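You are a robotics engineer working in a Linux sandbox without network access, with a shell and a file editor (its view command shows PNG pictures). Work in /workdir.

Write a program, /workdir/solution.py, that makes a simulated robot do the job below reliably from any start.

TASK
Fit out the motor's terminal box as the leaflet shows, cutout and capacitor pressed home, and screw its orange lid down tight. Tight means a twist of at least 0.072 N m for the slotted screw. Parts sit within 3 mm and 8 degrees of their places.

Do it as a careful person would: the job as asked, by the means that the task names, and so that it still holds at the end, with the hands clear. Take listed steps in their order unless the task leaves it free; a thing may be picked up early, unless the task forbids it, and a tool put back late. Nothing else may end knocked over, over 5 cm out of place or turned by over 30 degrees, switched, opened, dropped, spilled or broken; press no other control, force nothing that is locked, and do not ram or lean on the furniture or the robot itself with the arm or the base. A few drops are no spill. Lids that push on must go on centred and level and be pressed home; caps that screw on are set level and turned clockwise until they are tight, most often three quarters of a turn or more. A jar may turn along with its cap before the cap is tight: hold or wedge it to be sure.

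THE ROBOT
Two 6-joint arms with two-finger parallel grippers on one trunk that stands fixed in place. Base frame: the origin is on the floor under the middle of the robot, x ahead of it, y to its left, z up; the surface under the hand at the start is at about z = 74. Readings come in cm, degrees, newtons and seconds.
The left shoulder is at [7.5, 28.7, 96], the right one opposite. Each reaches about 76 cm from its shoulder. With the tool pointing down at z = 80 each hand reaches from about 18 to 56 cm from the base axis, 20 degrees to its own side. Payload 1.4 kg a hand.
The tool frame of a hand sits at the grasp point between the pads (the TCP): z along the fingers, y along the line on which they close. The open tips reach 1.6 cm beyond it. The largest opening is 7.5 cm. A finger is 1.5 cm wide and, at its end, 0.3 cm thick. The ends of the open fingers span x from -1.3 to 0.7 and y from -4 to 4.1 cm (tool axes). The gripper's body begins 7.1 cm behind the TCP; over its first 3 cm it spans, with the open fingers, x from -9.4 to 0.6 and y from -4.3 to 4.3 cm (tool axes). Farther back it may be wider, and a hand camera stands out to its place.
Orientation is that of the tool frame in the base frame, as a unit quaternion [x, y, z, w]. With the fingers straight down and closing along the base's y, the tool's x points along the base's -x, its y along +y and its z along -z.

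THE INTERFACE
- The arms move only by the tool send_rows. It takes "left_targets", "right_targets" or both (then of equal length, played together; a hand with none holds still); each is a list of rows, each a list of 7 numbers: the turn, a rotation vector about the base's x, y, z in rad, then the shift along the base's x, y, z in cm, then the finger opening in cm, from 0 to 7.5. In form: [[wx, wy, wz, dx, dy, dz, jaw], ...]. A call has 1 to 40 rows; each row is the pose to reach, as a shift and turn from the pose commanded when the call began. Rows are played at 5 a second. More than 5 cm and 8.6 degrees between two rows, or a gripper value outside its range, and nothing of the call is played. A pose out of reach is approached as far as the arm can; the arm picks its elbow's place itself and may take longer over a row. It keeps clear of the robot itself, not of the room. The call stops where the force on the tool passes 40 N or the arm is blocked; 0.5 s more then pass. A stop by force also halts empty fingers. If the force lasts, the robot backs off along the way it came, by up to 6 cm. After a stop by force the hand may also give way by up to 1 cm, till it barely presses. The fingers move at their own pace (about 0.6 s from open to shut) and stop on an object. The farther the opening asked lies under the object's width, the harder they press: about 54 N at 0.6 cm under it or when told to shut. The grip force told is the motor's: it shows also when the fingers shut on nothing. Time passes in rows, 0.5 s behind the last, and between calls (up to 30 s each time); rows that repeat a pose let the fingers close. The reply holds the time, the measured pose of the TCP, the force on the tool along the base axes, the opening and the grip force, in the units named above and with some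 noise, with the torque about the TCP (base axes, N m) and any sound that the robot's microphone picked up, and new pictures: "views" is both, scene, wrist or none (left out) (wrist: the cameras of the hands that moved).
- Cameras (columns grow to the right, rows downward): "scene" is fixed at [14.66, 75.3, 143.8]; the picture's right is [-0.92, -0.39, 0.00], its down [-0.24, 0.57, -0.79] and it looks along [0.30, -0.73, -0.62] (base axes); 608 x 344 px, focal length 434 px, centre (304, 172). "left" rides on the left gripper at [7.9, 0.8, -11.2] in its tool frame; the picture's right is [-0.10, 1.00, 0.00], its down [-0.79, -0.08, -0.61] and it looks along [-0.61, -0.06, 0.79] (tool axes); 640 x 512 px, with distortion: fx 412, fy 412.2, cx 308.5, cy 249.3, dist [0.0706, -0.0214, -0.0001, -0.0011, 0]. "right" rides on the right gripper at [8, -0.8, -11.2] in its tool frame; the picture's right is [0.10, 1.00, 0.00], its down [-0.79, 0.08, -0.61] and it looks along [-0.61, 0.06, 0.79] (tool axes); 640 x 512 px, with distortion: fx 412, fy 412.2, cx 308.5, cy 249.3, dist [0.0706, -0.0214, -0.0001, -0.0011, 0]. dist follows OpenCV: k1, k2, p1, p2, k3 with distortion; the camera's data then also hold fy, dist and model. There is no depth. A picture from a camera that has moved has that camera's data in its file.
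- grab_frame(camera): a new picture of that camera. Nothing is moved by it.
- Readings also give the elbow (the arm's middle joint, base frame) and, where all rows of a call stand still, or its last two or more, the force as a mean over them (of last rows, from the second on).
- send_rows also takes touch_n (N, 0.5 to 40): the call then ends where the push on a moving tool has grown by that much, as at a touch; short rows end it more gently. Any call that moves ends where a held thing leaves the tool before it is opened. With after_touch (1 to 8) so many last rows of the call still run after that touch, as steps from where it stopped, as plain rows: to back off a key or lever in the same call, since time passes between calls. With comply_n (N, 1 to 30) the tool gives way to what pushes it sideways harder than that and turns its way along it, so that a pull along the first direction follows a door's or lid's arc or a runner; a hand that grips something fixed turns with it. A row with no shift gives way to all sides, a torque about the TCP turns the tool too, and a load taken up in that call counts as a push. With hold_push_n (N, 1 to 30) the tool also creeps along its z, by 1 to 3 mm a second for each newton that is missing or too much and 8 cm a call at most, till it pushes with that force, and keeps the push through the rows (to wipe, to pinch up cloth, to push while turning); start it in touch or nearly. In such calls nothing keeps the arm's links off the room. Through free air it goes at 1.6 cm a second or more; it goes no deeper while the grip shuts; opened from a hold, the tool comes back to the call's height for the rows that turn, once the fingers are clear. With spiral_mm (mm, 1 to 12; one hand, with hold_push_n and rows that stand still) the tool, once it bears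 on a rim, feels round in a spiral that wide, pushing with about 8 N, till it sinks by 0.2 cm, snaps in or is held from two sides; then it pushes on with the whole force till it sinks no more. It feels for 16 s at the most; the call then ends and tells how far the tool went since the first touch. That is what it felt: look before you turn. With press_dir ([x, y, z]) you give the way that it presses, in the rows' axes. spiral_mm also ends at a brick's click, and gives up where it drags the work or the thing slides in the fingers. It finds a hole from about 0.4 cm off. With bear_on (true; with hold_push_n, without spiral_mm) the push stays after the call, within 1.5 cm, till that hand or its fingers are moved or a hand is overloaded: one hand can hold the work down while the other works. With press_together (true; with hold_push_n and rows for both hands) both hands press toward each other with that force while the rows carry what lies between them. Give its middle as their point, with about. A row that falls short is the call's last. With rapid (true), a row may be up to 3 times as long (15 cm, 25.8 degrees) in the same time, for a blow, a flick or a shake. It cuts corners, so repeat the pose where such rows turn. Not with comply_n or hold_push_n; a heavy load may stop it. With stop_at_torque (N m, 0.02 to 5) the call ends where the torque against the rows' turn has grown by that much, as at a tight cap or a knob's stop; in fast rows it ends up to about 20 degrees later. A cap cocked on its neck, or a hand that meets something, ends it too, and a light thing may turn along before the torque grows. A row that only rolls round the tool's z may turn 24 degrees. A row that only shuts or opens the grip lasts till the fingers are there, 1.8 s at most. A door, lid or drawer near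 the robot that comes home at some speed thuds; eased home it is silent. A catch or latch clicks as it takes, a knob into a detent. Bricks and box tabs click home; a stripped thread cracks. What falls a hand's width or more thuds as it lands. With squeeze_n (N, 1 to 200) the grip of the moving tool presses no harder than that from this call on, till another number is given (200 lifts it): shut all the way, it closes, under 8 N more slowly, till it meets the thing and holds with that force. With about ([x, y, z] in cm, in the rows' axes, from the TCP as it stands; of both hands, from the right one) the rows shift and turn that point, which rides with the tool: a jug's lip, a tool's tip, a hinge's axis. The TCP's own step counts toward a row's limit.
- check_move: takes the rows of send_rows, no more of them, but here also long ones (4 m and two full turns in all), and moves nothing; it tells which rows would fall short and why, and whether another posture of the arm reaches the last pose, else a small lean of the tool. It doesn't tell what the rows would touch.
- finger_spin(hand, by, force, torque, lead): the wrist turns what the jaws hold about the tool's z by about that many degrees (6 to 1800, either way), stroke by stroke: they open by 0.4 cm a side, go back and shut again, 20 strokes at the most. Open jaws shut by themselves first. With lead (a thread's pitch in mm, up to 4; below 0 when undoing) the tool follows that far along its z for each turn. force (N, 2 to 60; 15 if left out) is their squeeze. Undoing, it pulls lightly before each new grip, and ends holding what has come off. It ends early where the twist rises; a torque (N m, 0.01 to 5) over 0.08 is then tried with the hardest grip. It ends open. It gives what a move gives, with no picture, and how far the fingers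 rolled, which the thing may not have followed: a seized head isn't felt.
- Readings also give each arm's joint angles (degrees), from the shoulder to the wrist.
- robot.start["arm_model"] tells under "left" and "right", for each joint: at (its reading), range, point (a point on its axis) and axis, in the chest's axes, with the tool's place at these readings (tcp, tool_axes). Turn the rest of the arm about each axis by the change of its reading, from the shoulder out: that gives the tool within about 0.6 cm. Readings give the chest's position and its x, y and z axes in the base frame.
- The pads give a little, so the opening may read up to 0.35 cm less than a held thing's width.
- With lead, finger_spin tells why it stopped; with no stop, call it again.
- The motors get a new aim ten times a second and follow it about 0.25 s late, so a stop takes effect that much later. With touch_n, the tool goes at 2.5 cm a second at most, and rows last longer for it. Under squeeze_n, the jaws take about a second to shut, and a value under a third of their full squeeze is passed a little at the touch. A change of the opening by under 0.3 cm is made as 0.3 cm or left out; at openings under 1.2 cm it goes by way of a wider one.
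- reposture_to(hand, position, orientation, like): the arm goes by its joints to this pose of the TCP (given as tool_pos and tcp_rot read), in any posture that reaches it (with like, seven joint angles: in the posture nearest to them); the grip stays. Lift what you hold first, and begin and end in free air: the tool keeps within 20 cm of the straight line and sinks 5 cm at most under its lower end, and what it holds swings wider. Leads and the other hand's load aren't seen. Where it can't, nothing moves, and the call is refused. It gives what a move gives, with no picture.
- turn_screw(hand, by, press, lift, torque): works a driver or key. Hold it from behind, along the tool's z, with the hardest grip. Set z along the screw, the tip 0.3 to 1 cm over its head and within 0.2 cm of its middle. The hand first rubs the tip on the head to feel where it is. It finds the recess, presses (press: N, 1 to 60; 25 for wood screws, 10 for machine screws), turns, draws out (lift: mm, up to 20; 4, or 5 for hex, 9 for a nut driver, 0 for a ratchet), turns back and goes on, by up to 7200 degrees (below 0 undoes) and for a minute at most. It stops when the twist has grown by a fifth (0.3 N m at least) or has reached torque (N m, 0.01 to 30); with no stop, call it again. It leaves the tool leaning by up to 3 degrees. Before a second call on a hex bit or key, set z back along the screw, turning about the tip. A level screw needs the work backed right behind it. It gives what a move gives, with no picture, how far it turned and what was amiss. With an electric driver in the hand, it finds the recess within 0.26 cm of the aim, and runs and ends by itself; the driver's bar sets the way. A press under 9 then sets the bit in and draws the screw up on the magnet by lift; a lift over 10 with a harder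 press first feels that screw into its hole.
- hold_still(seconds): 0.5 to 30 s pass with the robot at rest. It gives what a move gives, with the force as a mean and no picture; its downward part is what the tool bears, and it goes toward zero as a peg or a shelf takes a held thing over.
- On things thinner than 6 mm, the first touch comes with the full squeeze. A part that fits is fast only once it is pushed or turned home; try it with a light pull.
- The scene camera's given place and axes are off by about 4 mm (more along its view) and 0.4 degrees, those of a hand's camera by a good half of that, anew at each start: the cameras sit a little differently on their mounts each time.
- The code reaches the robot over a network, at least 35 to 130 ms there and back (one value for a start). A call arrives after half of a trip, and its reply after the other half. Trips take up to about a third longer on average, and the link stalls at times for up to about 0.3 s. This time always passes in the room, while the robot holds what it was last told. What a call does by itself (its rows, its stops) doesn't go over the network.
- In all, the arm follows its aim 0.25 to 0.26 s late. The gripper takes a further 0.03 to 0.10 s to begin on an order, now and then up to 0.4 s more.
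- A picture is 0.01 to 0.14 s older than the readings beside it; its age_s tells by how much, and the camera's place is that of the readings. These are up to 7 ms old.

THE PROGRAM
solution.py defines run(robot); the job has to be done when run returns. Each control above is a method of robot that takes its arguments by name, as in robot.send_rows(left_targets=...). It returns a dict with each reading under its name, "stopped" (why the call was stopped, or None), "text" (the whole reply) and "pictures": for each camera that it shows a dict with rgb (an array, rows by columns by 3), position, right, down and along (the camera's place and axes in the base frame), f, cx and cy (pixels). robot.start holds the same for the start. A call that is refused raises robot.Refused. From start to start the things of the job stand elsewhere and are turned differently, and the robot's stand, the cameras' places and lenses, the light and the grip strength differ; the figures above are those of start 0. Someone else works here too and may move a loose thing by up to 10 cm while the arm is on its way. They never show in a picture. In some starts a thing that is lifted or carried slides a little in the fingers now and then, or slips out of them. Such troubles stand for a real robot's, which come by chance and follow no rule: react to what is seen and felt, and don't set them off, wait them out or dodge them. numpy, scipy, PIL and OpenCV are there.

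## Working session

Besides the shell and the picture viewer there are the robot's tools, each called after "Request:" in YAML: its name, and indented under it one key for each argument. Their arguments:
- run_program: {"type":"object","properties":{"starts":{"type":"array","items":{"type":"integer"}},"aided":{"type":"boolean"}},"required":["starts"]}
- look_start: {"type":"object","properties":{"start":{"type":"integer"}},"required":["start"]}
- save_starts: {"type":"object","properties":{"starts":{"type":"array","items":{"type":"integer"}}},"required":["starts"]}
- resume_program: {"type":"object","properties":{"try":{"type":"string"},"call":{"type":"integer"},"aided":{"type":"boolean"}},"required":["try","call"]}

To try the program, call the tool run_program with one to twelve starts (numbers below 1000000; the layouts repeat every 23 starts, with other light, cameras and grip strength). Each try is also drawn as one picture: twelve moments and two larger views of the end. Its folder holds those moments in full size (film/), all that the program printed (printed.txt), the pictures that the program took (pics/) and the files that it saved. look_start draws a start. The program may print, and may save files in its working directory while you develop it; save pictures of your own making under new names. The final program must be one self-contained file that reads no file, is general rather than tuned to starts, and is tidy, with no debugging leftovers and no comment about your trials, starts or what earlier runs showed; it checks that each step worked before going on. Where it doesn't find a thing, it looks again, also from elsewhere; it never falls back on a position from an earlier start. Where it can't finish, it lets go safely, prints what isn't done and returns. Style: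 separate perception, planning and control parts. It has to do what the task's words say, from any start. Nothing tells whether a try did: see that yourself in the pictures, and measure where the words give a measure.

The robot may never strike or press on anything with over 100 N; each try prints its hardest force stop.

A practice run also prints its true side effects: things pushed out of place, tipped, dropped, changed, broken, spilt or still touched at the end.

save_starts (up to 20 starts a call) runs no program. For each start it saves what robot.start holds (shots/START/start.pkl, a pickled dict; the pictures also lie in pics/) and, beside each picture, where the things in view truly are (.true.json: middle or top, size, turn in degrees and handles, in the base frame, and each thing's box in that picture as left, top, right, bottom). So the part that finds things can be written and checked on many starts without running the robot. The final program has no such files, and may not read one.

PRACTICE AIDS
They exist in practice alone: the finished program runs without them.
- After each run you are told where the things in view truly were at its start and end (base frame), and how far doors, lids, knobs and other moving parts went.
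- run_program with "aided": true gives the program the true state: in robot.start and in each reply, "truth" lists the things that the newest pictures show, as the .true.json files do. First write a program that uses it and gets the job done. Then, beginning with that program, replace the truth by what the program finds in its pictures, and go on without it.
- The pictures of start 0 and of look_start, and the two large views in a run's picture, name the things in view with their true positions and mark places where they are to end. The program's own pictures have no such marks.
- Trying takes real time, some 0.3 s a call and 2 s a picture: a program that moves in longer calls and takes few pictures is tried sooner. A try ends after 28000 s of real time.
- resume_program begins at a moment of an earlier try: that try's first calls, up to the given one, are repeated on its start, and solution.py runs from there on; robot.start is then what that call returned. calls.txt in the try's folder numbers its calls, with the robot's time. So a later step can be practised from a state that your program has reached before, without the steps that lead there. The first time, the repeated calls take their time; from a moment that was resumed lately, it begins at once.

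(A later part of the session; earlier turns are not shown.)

View /workdir/tmp/a.jpg

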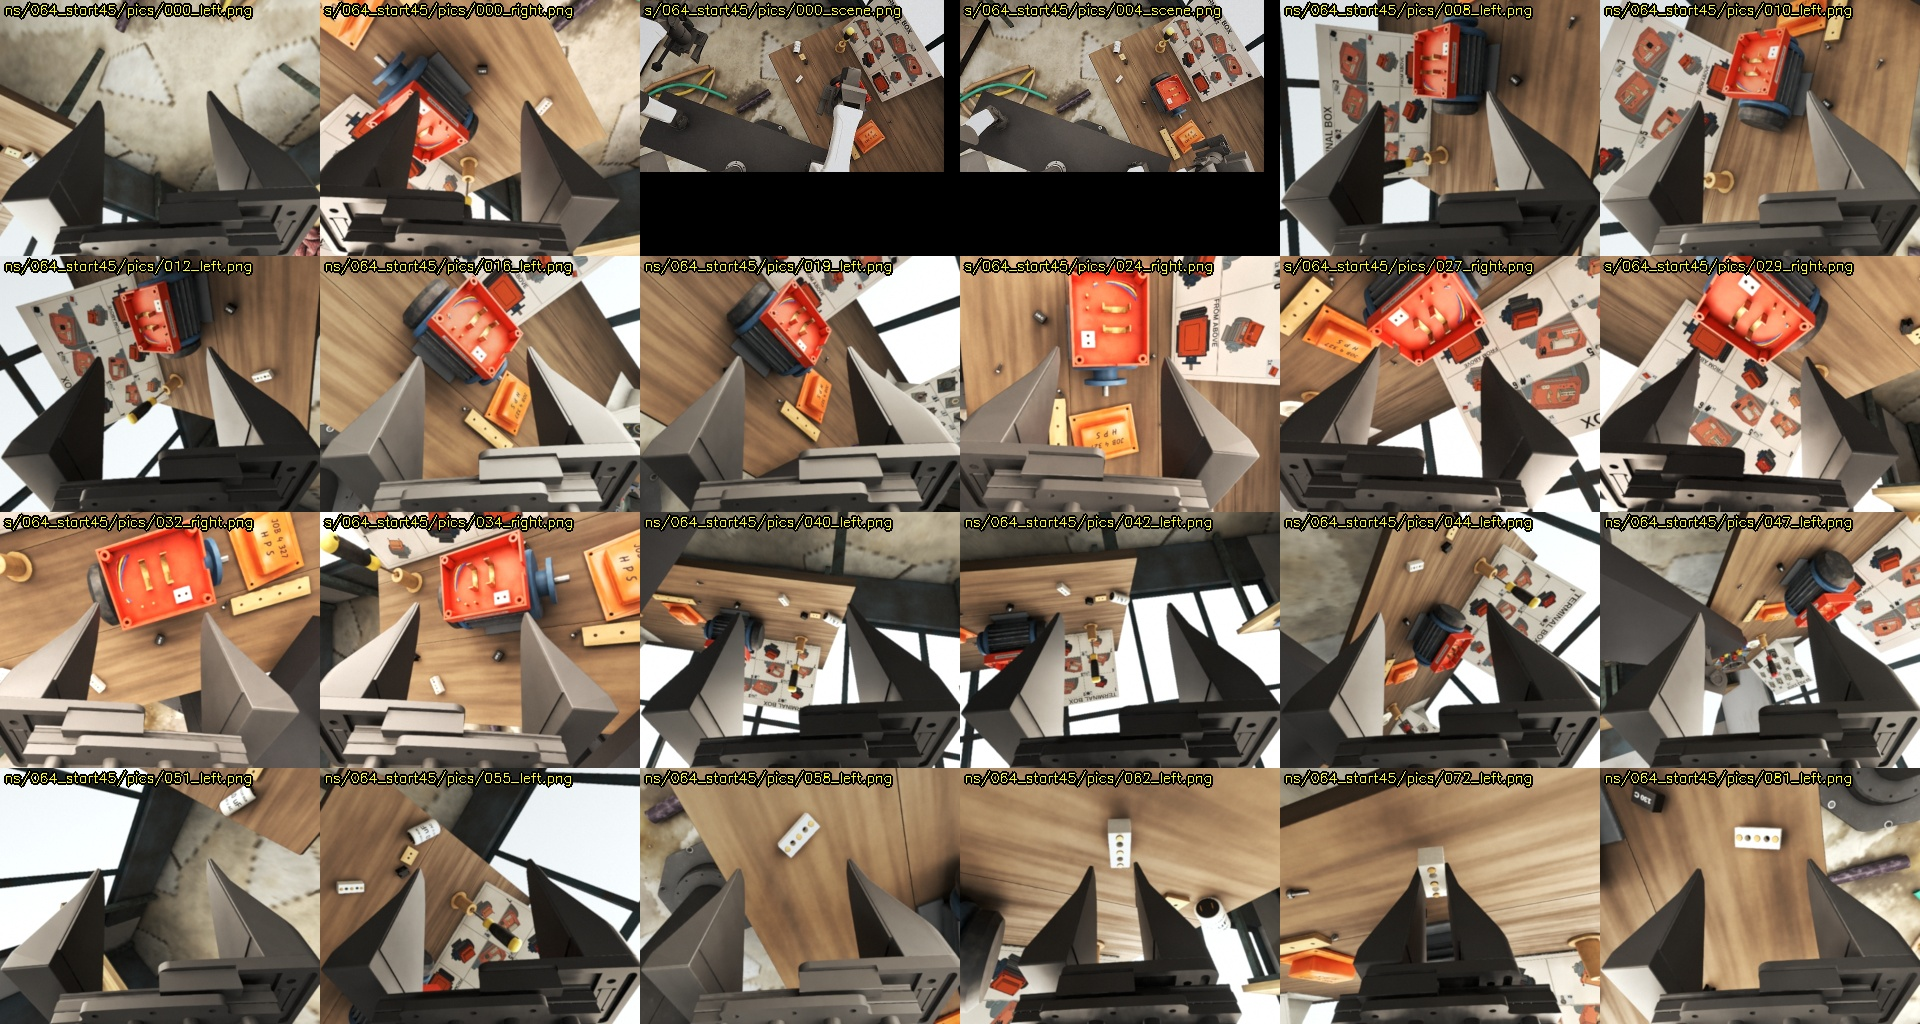

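```bash
cd /workdir && ls && wc -l src/* && ls runs | tail -15 && cat src/70_fitting.py
```

```text
dev
pics
runs
shots
solution.py
src
start0
tmp
tools
     8 src/00_header.txt
   192 src/10_geometry.py
   192 src/20_shapes.py
    93 src/25_parts.py
   228 src/30_vision.py
   119 src/35_finding.py
   384 src/37_bench.py
   551 src/40_planning.py
   164 src/50_control.py
   240 src/60_job.py
   421 src/70_fitting.py
   184 src/80_steps.py
  2776 total
063_start36
063_start39
063_start42
064_start24
064_start30
064_start31
064_start34
064_start37
064_start38
064_start40
064_start41
064_start43
064_start44
064_start45
064_start48


class Load:
    """A part in a hand: its grip is its pose in the tool's frame."""

    def __init__(self, hand, part, grip, width):
        self.hand, self.part, self.grip, self.width = hand, part, grip, width

    def felt(self):
        return -0.36 < self.hand.opening - self.width < 0.25

    def like(self, grip):
        return angle_between(self.grip, grip) < 5 and np.linalg.norm((self.grip - grip)[:3, 3]) < 0.3

    def easiest(self, stations, space, nearer=0.0):
        """The station at which the part is best let go as it is held now, with the fingers allowed nearer to things."""
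        eased = [Station(station.pose, station.spare, station.rise, station.touch - nearer) for station in stations]
        return easiest_stop(eased, space, self.grip, self.width)

    def check(self, view, screens=(), least=2.0):
        """Makes sure that the part is still held; returns whether it has moved by more than least pixels."""
        fit = fit_held(view, self.part, self.grip, screens)
        if not self.felt() or fit.share < 0.45:
            raise Trouble(f"the {self.part.name} is not in the fingers as it should be")
        before = view.tool @ self.grip
        ends = np.array([self.part.low, self.part.high])
        moved = np.abs(view.project(ends, fit.pose) - view.project(ends, before)).max() > least
        if moved:
            self.grip = inverse(view.tool) @ fit.pose
        return moved


class Site:
    """The box, or the lid once it is on, as one arm's camera last saw it, with the parts that are in it."""

    def __init__(self, hand, pose, placed):
        self.hand, self.pose = hand, pose
        self.shape = CLOSED_BOX if any(part is LID for part, _ in placed) else BOX
        self.parts = [(part.shape, seat) for part, seat in placed if self.shape is BOX or part is SCREW]

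    def screens(self):
        return [(shape, self.pose @ seat) for shape, seat in self.parts + [(self.shape, np.eye(4))]]

    def sight(self, held=()):
        """Takes a picture and fits the site's pose to it; held lists shapes and their grips."""
        return self.fit_to(self.hand.look(), held)

    def fit_to(self, view, held=()):
        screens = self.screens()[:-1] + [(shape, view.tool @ grip) for shape, grip in held]
        start = best_shift(view, self.shape, self.pose, 1.2, screens)
        self.fit = fit_shape(view, self.shape, start, belief(0.7, 0.5), (7, 5, 3, 2, 2), screens=screens)
        if self.fit.share < 0.45 or self.fit.count < 25:
            raise Trouble("the box does not look as expected")
        self.pose = self.fit.pose
        return view


class Approach:
    """A held part on its way to a seat. Offsets are those of its lowest point, in the site's axes."""

    def __init__(self, load, site, station, space, rng):
        self.load, self.hand, self.site, self.station, self.space, self.rng = load, load.hand, site, station, space, rng
        self.seating, self.doubt, self.first_grip = SEATINGS[load.part], None, load.grip
        self.seat = shift(z=-self.seating.release) @ inverse(site.pose) @ station.pose

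    def tool(self, offset):
        return self.site.pose @ shift(*offset) @ self.seat @ inverse(self.load.grip)

    def offset(self):
        foot = [self.load.part.low * Z]
        return (apply(inverse(self.site.pose) @ self.hand.pose @ self.load.grip, foot) - apply(self.seat, foot))[0]

    def sight(self):
        view = self.site.sight([(self.load.part.shape, self.load.grip)])
        if self.load.check(view, self.site.screens()) or self.doubt is None:
            sight = unit((view.tool @ self.load.grip - view.pose)[:3, 3]) @ self.site.pose[:3, :3]
            self.doubt = Doubt(sight, self.rng)
            if not (self.load.like(self.first_grip) or self.load.easiest([self.station], self.space, 0.3)):
                raise Trouble(f"the {self.load.part.name} has slid too far in the fingers")

    def shake_in(self):
        """Pushes straight down on a part that is part of the way in, and rocks it a little."""
        for newtons in (3, 6):
            here = self.offset()
            for sway in (0.25 * X, -0.25 * X, 0.25 * Y, -0.25 * Y, 0 * Z):
                self.hand.bear(self.tool(here + sway - 0.3 * Z), (self.site.pose @ self.seat)[:3, 3], newtons, 1)
            if self.offset()[2] < self.seating.inside - 0.25:
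                break
        self.sight()

    def find_way_in(self, tries=30):
        """Touches down lightly till the part sinks past the height at which a miss is stopped, correcting the
        command each time by a share of the miss that the camera saw. Returns the command for the seat."""
        seating, entry = self.seating, max(self.seating.ledges)
        self.hand.reach(self.tool((0, 0, entry + 0.7)), 0.3)
        self.sight()
        aim, doubt = np.zeros(3), None
        for count in range(tries):
            if doubt is not self.doubt:
                doubt, command, since = self.doubt, self.tool(aim), count
            command[2, 3] = self.tool(aim)[2, 3]
            self.hand.dip(command, *((entry + 0.7, seating.trial) if count > since else (entry + 1, entry + 0.5)))
            self.sight()
            if seating.inside <= (self.offset() - aim)[2] < entry - 0.2 and np.linalg.norm(self.offset()[:2]) < 0.5:
                self.shake_in()
            last, miss = aim, self.offset() - aim
            aside = np.linalg.norm(miss[:2])
            if miss[2] < seating.inside and aside < 0.5 and abs(miss[1]) < seating.slack * (1 + count / 10):
                return command
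            if miss[2] >= seating.inside and count > since:
                self.doubt.stopped_at(self.offset(), seating.ledges)
                aim, miss = self.doubt.aim(self.rng), miss * min(1.0, 0.5 / aside)
            command[:3, 3] += self.site.pose[:3, :3] @ (aim - last - max(0.4, 1 / (1 + 0.4 * (count - since))) * miss)
        raise Trouble(f"the {self.load.part.name} does not go in")

    def lower(self, command):
        """Lowers the part that has found its way in, and pushes on it."""
        if self.seating.push:
            heights = np.arange(self.seating.trial, -0.1, -0.3)
            self.hand.follow([self.hand.arm.solve(shift(z=z) @ command) for z in (*heights, -0.1)])
        for newtons in np.arange(3, self.seating.push + 1, 3):
            if not self.hand.snapped:
                self.hand.bear(shift(z=-0.1) @ command, (self.site.pose @ self.seat)[:3, 3], newtons)
        self.hand.ease()

    def go_in(self):
        self.sight()
        self.lower(self.find_way_in())


class Covering(Approach):
    """The lid on its way onto the box. It hides the box, which is therefore sighted from beside it."""

    def lookouts(self):
        """Offsets at which the box is in sight: on both sides of it where the arm can get there."""
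        offsets = np.array([(x, 0, self.seating.above) for x in (-5.5, 5.5, -4, 4)])
        tools = np.array([self.tool(offset) for offset in offsets])
        cost = sum(self.space.work_cost(shift(z=z) @ tools, self.load.width) for z in (0, 1))
        if not np.isfinite(cost).any():
            raise Trouble("the box cannot be seen past the lid")
        return offsets[np.isfinite(cost)][:2]

    def aim_from(self, lookouts):
        poses = []
        for offset in lookouts:
            self.hand.reach(self.tool(offset + Z))
            self.hand.dip(self.tool(offset), 1, 0)
            self.sight()
            poses.append(self.site.pose)
        self.site.pose = poses[0] @ from_twist(twist(inverse(poses[0]) @ poses[-1]) / 2)
        self.hand.reach(self.tool(self.seating.above * Z))

    def hover(self):
        """The command that brings the lid right over the box, as it lies in the fingers after that."""
        for _ in range(4):
            command = self.hand.land(self.tool(0 * Z), 1.7, 0.9)
            if not self.load.check(self.hand.look()):
                return command
        raise Trouble("the lid keeps sliding in the fingers")

    def set_on(self, command):
        """Lowers the lid till its lips are between the walls, and a little to one side if they land on these."""
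        asides, aim = itertools.cycle((0.1, -0.1, 0.2, -0.2, 0.0)), 0.0
        for count in range(14):
            self.hand.dip(command, 1.5, self.seating.trial)
            x, y, z = self.offset()
            inside = z < self.seating.inside + 0.005 * count
            if inside and abs(y) < self.seating.slack * (1 + count / 6):
                return
            aim = x if inside else next(asides) if abs(x - aim) < 0.06 else aim
            command = shift(*self.site.pose[:3, :3] @ (0.7 * (aim - x), -0.7 * y, 0)) @ command
        raise Trouble("the lid does not go onto the box")

    def go_in(self):
        self.load.check(self.hand.look())
        self.aim_from(self.lookouts())
        self.set_on(self.hover())


class Driver:
    """Turns one screw home with the fingertips, stroke by stroke."""

    def __init__(self, site, hole, tools):
        self.site, self.hand, self.hole, self.tools = site, site.hand, hole, tools
        self.commands, self.sure = None, 0

    def miss(self):
        """How far the fingertips are from where a stroke begins."""
        return (apply(self.hand.pose, [TIP_Z * Z]) - apply(self.site.pose @ self.tools[0], [TIP_Z * Z]))[0]

    def take_hold(self):
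        """Comes down around the head and shuts the fingers on it; the camera checks the first landings."""
        hand = self.hand
        for count in range(8):
            hand.dip(self.commands[0], STROKE_LIFT, -STROKE_PRESS)
            if self.sure < 2 or np.linalg.norm(self.miss()[:2]) > 0.15:
                self.site.sight()
                miss = self.miss()
                self.commands[:, :2, 3] -= (0.8 if count == self.sure == 0 else 0.5) * miss[:2]
                self.commands[:, 2, 3] = (self.site.pose @ self.tools)[:, 2, 3]
                self.sure = self.sure + 1 if np.linalg.norm(miss[:2]) < 0.12 else 0
                if np.linalg.norm(miss[:2]) > 0.2:
                    continue
            hand.set_jaw(0)
            if 0.6 < hand.opening < 1.1:
                return
            self.sure = 0
            hand.set_jaw(STROKE_OPENING)
        raise Trouble("a screw's head cannot be gripped")

    def stroke(self):
        """One turn and the way back; returns the degrees turned and whether the twist ended the turn."""
        hand, tight = self.hand, False
        self.take_hold()
        postures = hand.arm.solve(shift(z=-STROKE_PRESS) @ self.commands)
        try:
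            hand.follow([*postures[1:], postures[-1]], stop_at_torque=TIGHT_TORQUE)
        except Stopped as stop:
            tight, self.sure = "torque" in str(stop), min(self.sure, 1)
        reached = int(np.argmin(np.linalg.norm(postures - hand.posture, axis=1)))
        turned, held = 5.0 * reached, hand.opening > 0.6
        hand.set_jaw(STROKE_OPENING)
        hand.follow(hand.arm.solve(shift(z=STROKE_LIFT) @ self.commands[[reached, *range(reached, -1, -1)]]))
        return turned * held, tight and held and turned < 45

    def tighten(self, degrees):
        """Strokes till the twist has stopped two of them in a row; False if these degrees don't lead to that."""
        self.site.sight()
        self.commands, stops = self.site.pose @ self.tools, 0
        while degrees > 0 and stops < 2:
            turned, tight = self.stroke()
            degrees, stops = degrees - max(turned, 30), stops + 1 if tight else 0
        return stops == 2


class Fitter(Workcell):
    """Takes the parts from the bench and puts them into their places."""

    def touch_down(self, hand, thing, grasp):
        """Sets the open fingertips on the bench, which tells how far away that is, and then around a thing."""
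        command = thing.pose @ grasp
        for count in range(6):
            hand.dip(command, 1.5, -0.6)
            thing.pose = pose = find_at_fingertips(hand.look(), thing)
            miss = (pose @ grasp - hand.pose)[:2, 3]
            if np.linalg.norm(miss) < 0.1 + 0.03 * count:
                return
            command = frame((pose @ grasp)[:3, :3], (*(command[:2, 3] + miss / (1 + 0.3 * count)), (pose @ grasp)[2, 3]))
        raise Trouble(f"the fingers do not get around the {thing.part.name}")

    def pick(self, thing, move):
        hand, part = self.hands[move.hand], thing.part
        hand.jaw = move.opening
        self.travel(hand, hand.arm.solve(shift(z=BENCH_RISE) @ thing.pose @ move.tool))
        pose = find_again(hand.look(), thing)
        if pose is None:
            if thing.on_box():
                self.lose(thing)
            raise Trouble(f"the {part.name} is no longer where it was")
        thing.pose = pose
        if part is SCREW:
            self.touch_down(hand, thing, move.tool)
        else:
            hand.settle(shift(z=0.8) @ pose @ move.tool, (0.1, 0.1, 0.3), 3)
            hand.reach(pose @ move.tool, 0.3)
        self.load = self.pinch_askew(hand, thing, move) if move.askew else self.grip_squarely(hand, thing, move)
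        if not self.load.felt():
            self.let_go(BENCH_RISE, BENCH_SPARE)
            raise Trouble(f"the fingers did not close on the {part.name} as they should")
        self.loose.remove(thing)
        hand.reach(shift(z=BENCH_RISE) @ hand.pose)
        hand.rest()
        if not move.askew:
            self.load.check(hand.look(), least=0.0)

    def grip_squarely(self, hand, thing, move):
        grip = move.grip.copy()
        grip[[0, 2], 3] = (inverse(hand.pose) @ thing.pose)[[0, 2], 3]
        hand.set_jaw(0)
        return Load(hand, thing.part, grip, move.width)

    def pinch_askew(self, hand, thing, move):
        """Shuts the jaws while the tool sinks, so that the lower finger stays down."""
        posture = hand.arm.solve(shift(z=-move.sink - 0.3 * (thing.part is not LID)) @ hand.pose)
        hand.jaw = (move.opening + move.width) / 2
        hand.send([hand.command + posture - hand.posture], 0.2)
        hand.set_jaw(0)
        return Load(hand, thing.part, move.grip, max(hand.opening, 0.7))

    def let_go(self, rise, spare):
        hand, width = self.load.hand, max(self.load.width, self.load.hand.opening)
        hand.set_jaw(width + spare)
        self.load = None
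        hand.reach(shift(z=rise) @ hand.pose, 0.3)
        hand.rest()

    def free_stop(self):
        """The station on the bench at which the held part is set down most easily."""
        load, space = self.load, self.space(self.load.hand)
        stops = bench_stops(load.part, range(min(len(load.part.rests), len(FLAT_RESTS))), space, self.clutter, self.box)
        tight = [Station(stop.pose, 0.5, stop.rise, -0.3) for stop in stops]
        for options in (stops, tight, [any_way_up(stop, load.part, load.grip, load.width) for stop in stops]):
            stop = load.easiest(options, space)
            if stop:
                return stop
        raise Missing(f"there is no room to set the {load.part.name} down")

    def put_down(self, station=None):
        """Sets the held part down on the bench: at this station if the part lies well in the fingers for that."""
        load, hand = self.load, self.load.hand
        for _ in range(3):
            station, grip = station or self.free_stop(), load.grip
            self.travel(hand, hand.arm.solve(shift(z=station.rise) @ station.pose @ inverse(grip)))
            with contextlib.suppress(Trouble):
                load.check(hand.look())
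            if not load.felt():
                raise Trouble(f"the {load.part.name} has slipped out of the fingers")
            if load.like(grip) or load.easiest([station], self.space(hand), 0.4):
                break
            station = None
        else:
            raise Trouble(f"the {load.part.name} keeps sliding in the fingers")
        hand.reach(shift(z=-0.7) @ station.pose @ inverse(load.grip), 0.15)
        hand.ease()
        rest = int(np.argmax([rest[2, :3] @ station.pose[2, :3] for rest in load.part.rests]))
        self.loose.append(Thing(load.part, rest, hand.pose @ load.grip))
        self.let_go(station.rise, station.spare)

    def site(self, hand):
        return Site(hand, self.box, self.placed)

    def insert(self, station):
        """Sets the held part into its seat and lets go; returns the site as last seen, and the seat."""
        hand, kind = self.load.hand, Covering if self.load.part is LID else Approach
        approach = kind(self.load, self.site(hand), station, self.space(hand), self.rng)
        self.travel(hand, hand.arm.solve(approach.tool(approach.seating.above * Z)))
        hand.snapped = False
        approach.go_in()
        self.let_go(station.rise, station.spare)
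        return approach.site, approach.seat

    def poise(self, place, newtons, opening, yaws):
        """Brings the fingertips over a place in the box's frame. Returns the hand, the tool's pose with them at
        the place, and where that is."""
        plan = plan_press([self.space(hand) for hand in self.usable], self.box @ shift(*place), newtons, opening, yaws)
        if plan is None:
            raise Missing("the fingertips cannot get to it")
        hand, tool = self.hands[plan[0]], inverse(self.box) @ plan[1]
        hand.jaw, site = opening, self.site(hand)
        self.travel(hand, hand.arm.solve(shift(z=3) @ self.box @ tool))
        site.sight()
        hand.settle(shift(z=0.9) @ site.pose @ tool, (0.08, 0.08, 0.2), 3)
        return hand, site.pose @ tool, apply(site.pose, [place])[0]

    def centre_capacitor(self, seat):
        """Slides the capacitor along its clips by shutting the fingers lightly on its two ends."""
        hand, tool, _ = self.poise(seat[:3, 3] + 0.7 * Z, 0, FULL_OPENING, (0, 180))
        hand.settle(tool, (0.15, 0.06, 0.15), 3)
        hand.set_jaw(2 * CAPACITOR.high[1] - 0.2, 5)
        hand.set_jaw(FULL_OPENING)
        hand.reach(shift(z=3) @ tool, 0.3)

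    def press_home(self, part, seat):
        """Presses on a part's top with the fingertips, harder and harder till it is heard to snap."""
        opening, sunk = (1.4, 0.25) if part is CAPACITOR else (0.0, 0.0)
        yaws = [yaw for yaw in range(0, 360, 10) if not opening or abs(wrap(yaw - 90, 180)) <= 30]
        hand, tool, top = self.poise(seat[:3, 3] + (part.high - sunk) * Z, HARDEST_PRESS, opening, yaws)
        hand.snapped = False
        hand.reach(shift(z=-0.25) @ tool, 0.15)
        with contextlib.suppress(Stopped):
            for newtons in np.arange(4, HARDEST_PRESS + 1, 3):
                if not hand.snapped:
                    hand.bear(shift(z=-0.25) @ tool, top, newtons)
        hand.follow([hand.arm.solve(tool)], 0.5)
        hand.reach(shift(z=3) @ tool, 0.3)
        return hand.snapped

    def goals(self, part, seats):
        """The stations at which a part is let go over these seats."""
        seating, (spare, touch) = SEATINGS[part], {LID: (1.2, 0.1), SCREW: (0.7, 0.0)}.get(part, (0.5, 0.1))
        return [Station(self.box @ shift(z=seating.release) @ s, spare, seating.above - seating.release, touch) for s in seats]

    def plan(self, thing, goals):
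        """The first move that brings a loose part towards one of the goals, or None."""
        part, spaces = thing.part, [self.space(hand, thing) for hand in self.usable]
        stops = functools.partial(bench_stops, part, range(thing.rest % len(FLAT_RESTS) + 1), spaces[0], self.clutter, self.box)
        moves = plan_moves(part, on_bench(part, thing.pose), goals, stops, spaces)
        return moves[0] if moves else plan_fetch(thing, stops(), spaces, self.rng)

    def next_move(self, thing, goals):
        """Plans a move. Where there is none, more looks clear the map, and then its margins are cut."""
        views = []
        for self.clutter.slack in (0.0, 0.0, 0.7, 1.5):
            move = self.plan(thing, goals)
            if move:
                return move
            views.append(self.look_at(thing.pose[:3, 3], 25, views))
            self.study(views[-1:])
        raise Missing(f"the {thing.part.name} lies where it cannot be gripped")

    def target(self, move, goals):
        """The station that a move can end at, given how the part truly lies in the fingers; or None."""
        if self.load.like(move.grip):
            return move.target
        stations, nearer = (goals, 0.12) if move.final else ([move.target], 0.4)
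        return self.load.easiest(stations, self.space(self.load.hand), nearer)

    def recover(self):
        """After trouble: lifts the hand clear and, if it still holds a part, sets that down on the bench."""
        for hand in self.out:
            with contextlib.suppress(Stopped):
                if not self.load and hand.jaw < hand.opening - 0.3:
                    hand.set_jaw(hand.opening + 0.8)
                hand.lead = np.zeros(6)
                hand.reach(shift(z=np.clip(RIM_Z + 5 - hand.pose[2, 3], 0, 3)) @ hand.pose, 0.3)
                hand.rest()
        if self.load and self.load.hand.opening > 0.25:
            self.put_down()
        elif self.load:
            self.lost.append(self.load.hand.pose[:3, 3])
            self.load = None
```

```bash
cd /workdir && cat src/80_steps.py
```

```text
class Job(Fitter):
    """The leaflet's steps, each tried till it is seen to have worked."""

    def __init__(self, robot):
        super().__init__(robot)
        self.holes = [frame(pos=hole + LID_PLATE * Z) for hole in HOLES]

    def persist(self, step, tries=8):
        """Does a step, and starts it over after any trouble that may be mended."""
        for attempt in range(tries):
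            try:
                if attempt:
                    self.recover()
                return step()
            except Trouble as trouble:
                if isinstance(trouble, Missing) or attempt == tries - 1:
                    raise
                print(f"Trying again: {trouble}.")
            finally:
                if self.clutter:
                    self.clutter.slack = 0.0

    def look_over(self):
        self.persist(self.survey, 3)
        self.map_bench(list(PARTS) + [SCREW] * (len(self.holes) - 1))

    def bring(self, part, seats):
        """Fetches a part, if need be by way of other places on the bench, and sets it into one of the seats."""
        goals = self.goals(part, seats)
        for _ in range(6):
            thing = self.locate(part)
            move = self.next_move(thing, goals)
            self.pick(thing, move)
            station = self.target(move, goals)
            if station and move.final:
                return self.insert(station)
            self.put_down(station)
        raise Trouble(f"the {part.name} does not get any nearer to its place")

    def sightings_of(self, place, distance, count=3, **wishes):
        """Pictures of a place in the box's frame from several sides, each with the site fitted to it."""
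        views = []
        for _ in range(count):
            views.append(self.look_at(apply(self.box, [place])[0], distance, views, **wishes))
            site = self.site(self.hands[views[-1].hand])
            with contextlib.suppress(Trouble):
                yield site.fit_to(views[-1]), site

    def seated(self, part, site, seat):
        """How far a part is from its seat, in a picture by the hand that set it or else from elsewhere. Pictures
        that show it near its seat have to outnumber those that show it well away."""
        votes, tolerance = 0, {CAPACITOR: (0.3, 0.8, 0.45), SCREW: (0.45, 0.45, 0.6)}.get(part, (0.3, 0.3, 0.45))
        for view, site in itertools.chain([(site.sight(), site)], self.sightings_of(seat[:3, 3], 18, 4)):
            pose = find_seated(view, part, site.pose @ seat, site.screens())
            if pose is not None:
                offset = (inverse(site.pose) @ pose - seat)[:3, 3]
                miss = np.linalg.norm(offset / tolerance)
                votes += int(miss < 1) - int(miss > 1.5)
                if votes > 0:
                    return offset
        self.lost.append(self.box[:3, 3])
        raise Trouble(f"the {part.name} is not in its place")

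    def install(self, part):
        site, seat = self.bring(part, part.seats)
        snapped, offset = site.hand.snapped, self.seated(part, site, seat)
        self.placed.append((part, seat))
        return seat, offset, snapped

    def fit(self, part):
        seat, offset, snapped = self.persist(functools.partial(self.install, part))
        off_centre = itertools.chain([abs(offset[1]) > 0.15], itertools.repeat(True))

        def press():
            if part is CAPACITOR and next(off_centre):
                self.centre_capacitor(seat)
            if not self.press_home(part, seat):
                raise Trouble(f"the {part.name} has not snapped home")

        if SEATINGS[part].snaps and not snapped:
            self.persist(press, 4)

    def lid_offset(self):
        """The lid's pose in the box's frame, seen from the side; None if no picture shows it on the box."""
        views = []
        for _ in range(4):
            views.append(self.look_at(self.box[:3, 3] - Z, 22, views, self.box[:3, 0], 72, apply(self.box, WALLS.points)))
            offset = lid_on_box(views[-1], self.box)
            if offset is not None:
                return offset
        return None

    def cover(self):
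        """Puts the lid on, and lifts and sets it again till its holes are over the box's."""
        aim = np.eye(4)
        for count in range(6):
            _, seat = self.bring(LID, [aim @ seat for seat in LID.seats])
            self.placed.append((LID, np.eye(4)))
            offset = self.lid_offset()
            if offset is not None and abs(offset[1, 3]) < LID_PLAY + 0.02 * count and offset[2, 3] < LID_LIP / 2:
                return
            self.placed.pop()
            self.loose.append(Thing(LID, 0, self.box))
            self.loose[-1].pose = self.box @ (np.eye(4) if offset is None else offset)
            aim = aim if offset is None or abs(offset[1, 3]) > 0.25 else shift(y=-0.7 * offset[1, 3]) @ aim
        raise Trouble("the lid does not sit squarely on the box")

    def screw_in(self, hole):
        """The entry of the screw that stands in a hole, among the placed parts; or None."""
        return next((p for p in self.placed if p[0] is SCREW and np.allclose(hole[:2, 3], p[1][:2, 3])), None)

    def start_screw(self):
        free = [hole for hole in self.holes if not self.screw_in(hole)]
        site, seat = self.bring(SCREW, [hole @ turn for hole in free for turn in SCREW.seats])
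        self.seated(SCREW, site, seat @ shift(z=SCREW_STANDS))
        self.placed.append((SCREW, seat @ shift(z=SCREW_STANDS)))

    def screw_height(self, hole):
        """How high a screw's head stands over the lid, seen from the side; None if no picture shows it."""
        for view, site in self.sightings_of(hole[:3, 3], 15, along=self.box[:3, 1], steepest=65):
            height = head_height(view, site.pose @ hole, site.screens())
            if height is not None:
                return height
        return None

    def tighten(self, hole):
        screw = self.screw_in(hole)
        if screw is None:
            raise Missing("there is no screw in this hole")
        others = [entry for entry in self.placed if entry is not screw]
        self.placed = others
        try:
            plan = plan_strokes([self.space(hand) for hand in self.usable], (self.box @ hole)[:3, 3])
            if plan is None:
                raise Missing("the screw cannot be reached for turning")
            hand = self.hands[plan[0]]
            hand.jaw = STROKE_OPENING
            self.travel(hand, hand.arm.solve(shift(z=STROKE_LIFT + 1) @ plan[1][0]))
            tight = Driver(self.site(hand), hole, inverse(self.box) @ plan[1]).tighten(1.4 * SCREW_TURN)
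            hand.reach(shift(z=1.5) @ hand.pose)
            height = self.screw_height(hole)
        finally:
            self.placed = others + [screw]
        if not tight or height is None or height > SCREW_SEATED + 0.15:
            raise Trouble("a screw is not yet tight on the lid")
        self.placed = others + [(SCREW, hole @ shift(z=SCREW_SEATED))]

    def steps(self):
        """Each step's name, the step, and whether the later ones depend on it."""
        yield "look over the bench", self.look_over, True
        for part in FITTINGS:
            yield f"fit the {part.name}", functools.partial(self.fit, part), True
        yield "put the lid on", functools.partial(self.persist, self.cover), True
        for number in range(len(self.holes)):
            yield f"set screw {number + 1}", functools.partial(self.persist, self.start_screw), False
        for number in (0, 3, 1, 2):
            turn = functools.partial(self.tighten, self.holes[number])
            yield f"tighten the screw in hole {number + 1}", functools.partial(self.persist, turn, 4), False

    def withdraw(self):
        """Sets down what a hand still holds and takes both arms away from the work."""
        for step in (self.recover, *(functools.partial(self.park, hand) for hand in self.hands.values())):
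            try:
                self.persist(step, 3)
            except Trouble as trouble:
                print(f"While withdrawing: {trouble}.")


def run(robot):
    job, undone, blocked = Job(robot), [], False
    for name, step, needed in job.steps():
        try:
            if not blocked:
                step()
                continue
        except Trouble as trouble:
            print(f"Could not {name}: {trouble}.")
            job.withdraw()
            blocked = needed or job.load is not None
        undone.append(name)
    job.withdraw()
    print("Not done: " + "; ".join(undone) + "." if undone else "The box is fitted out and its lid is screwed down.")
```

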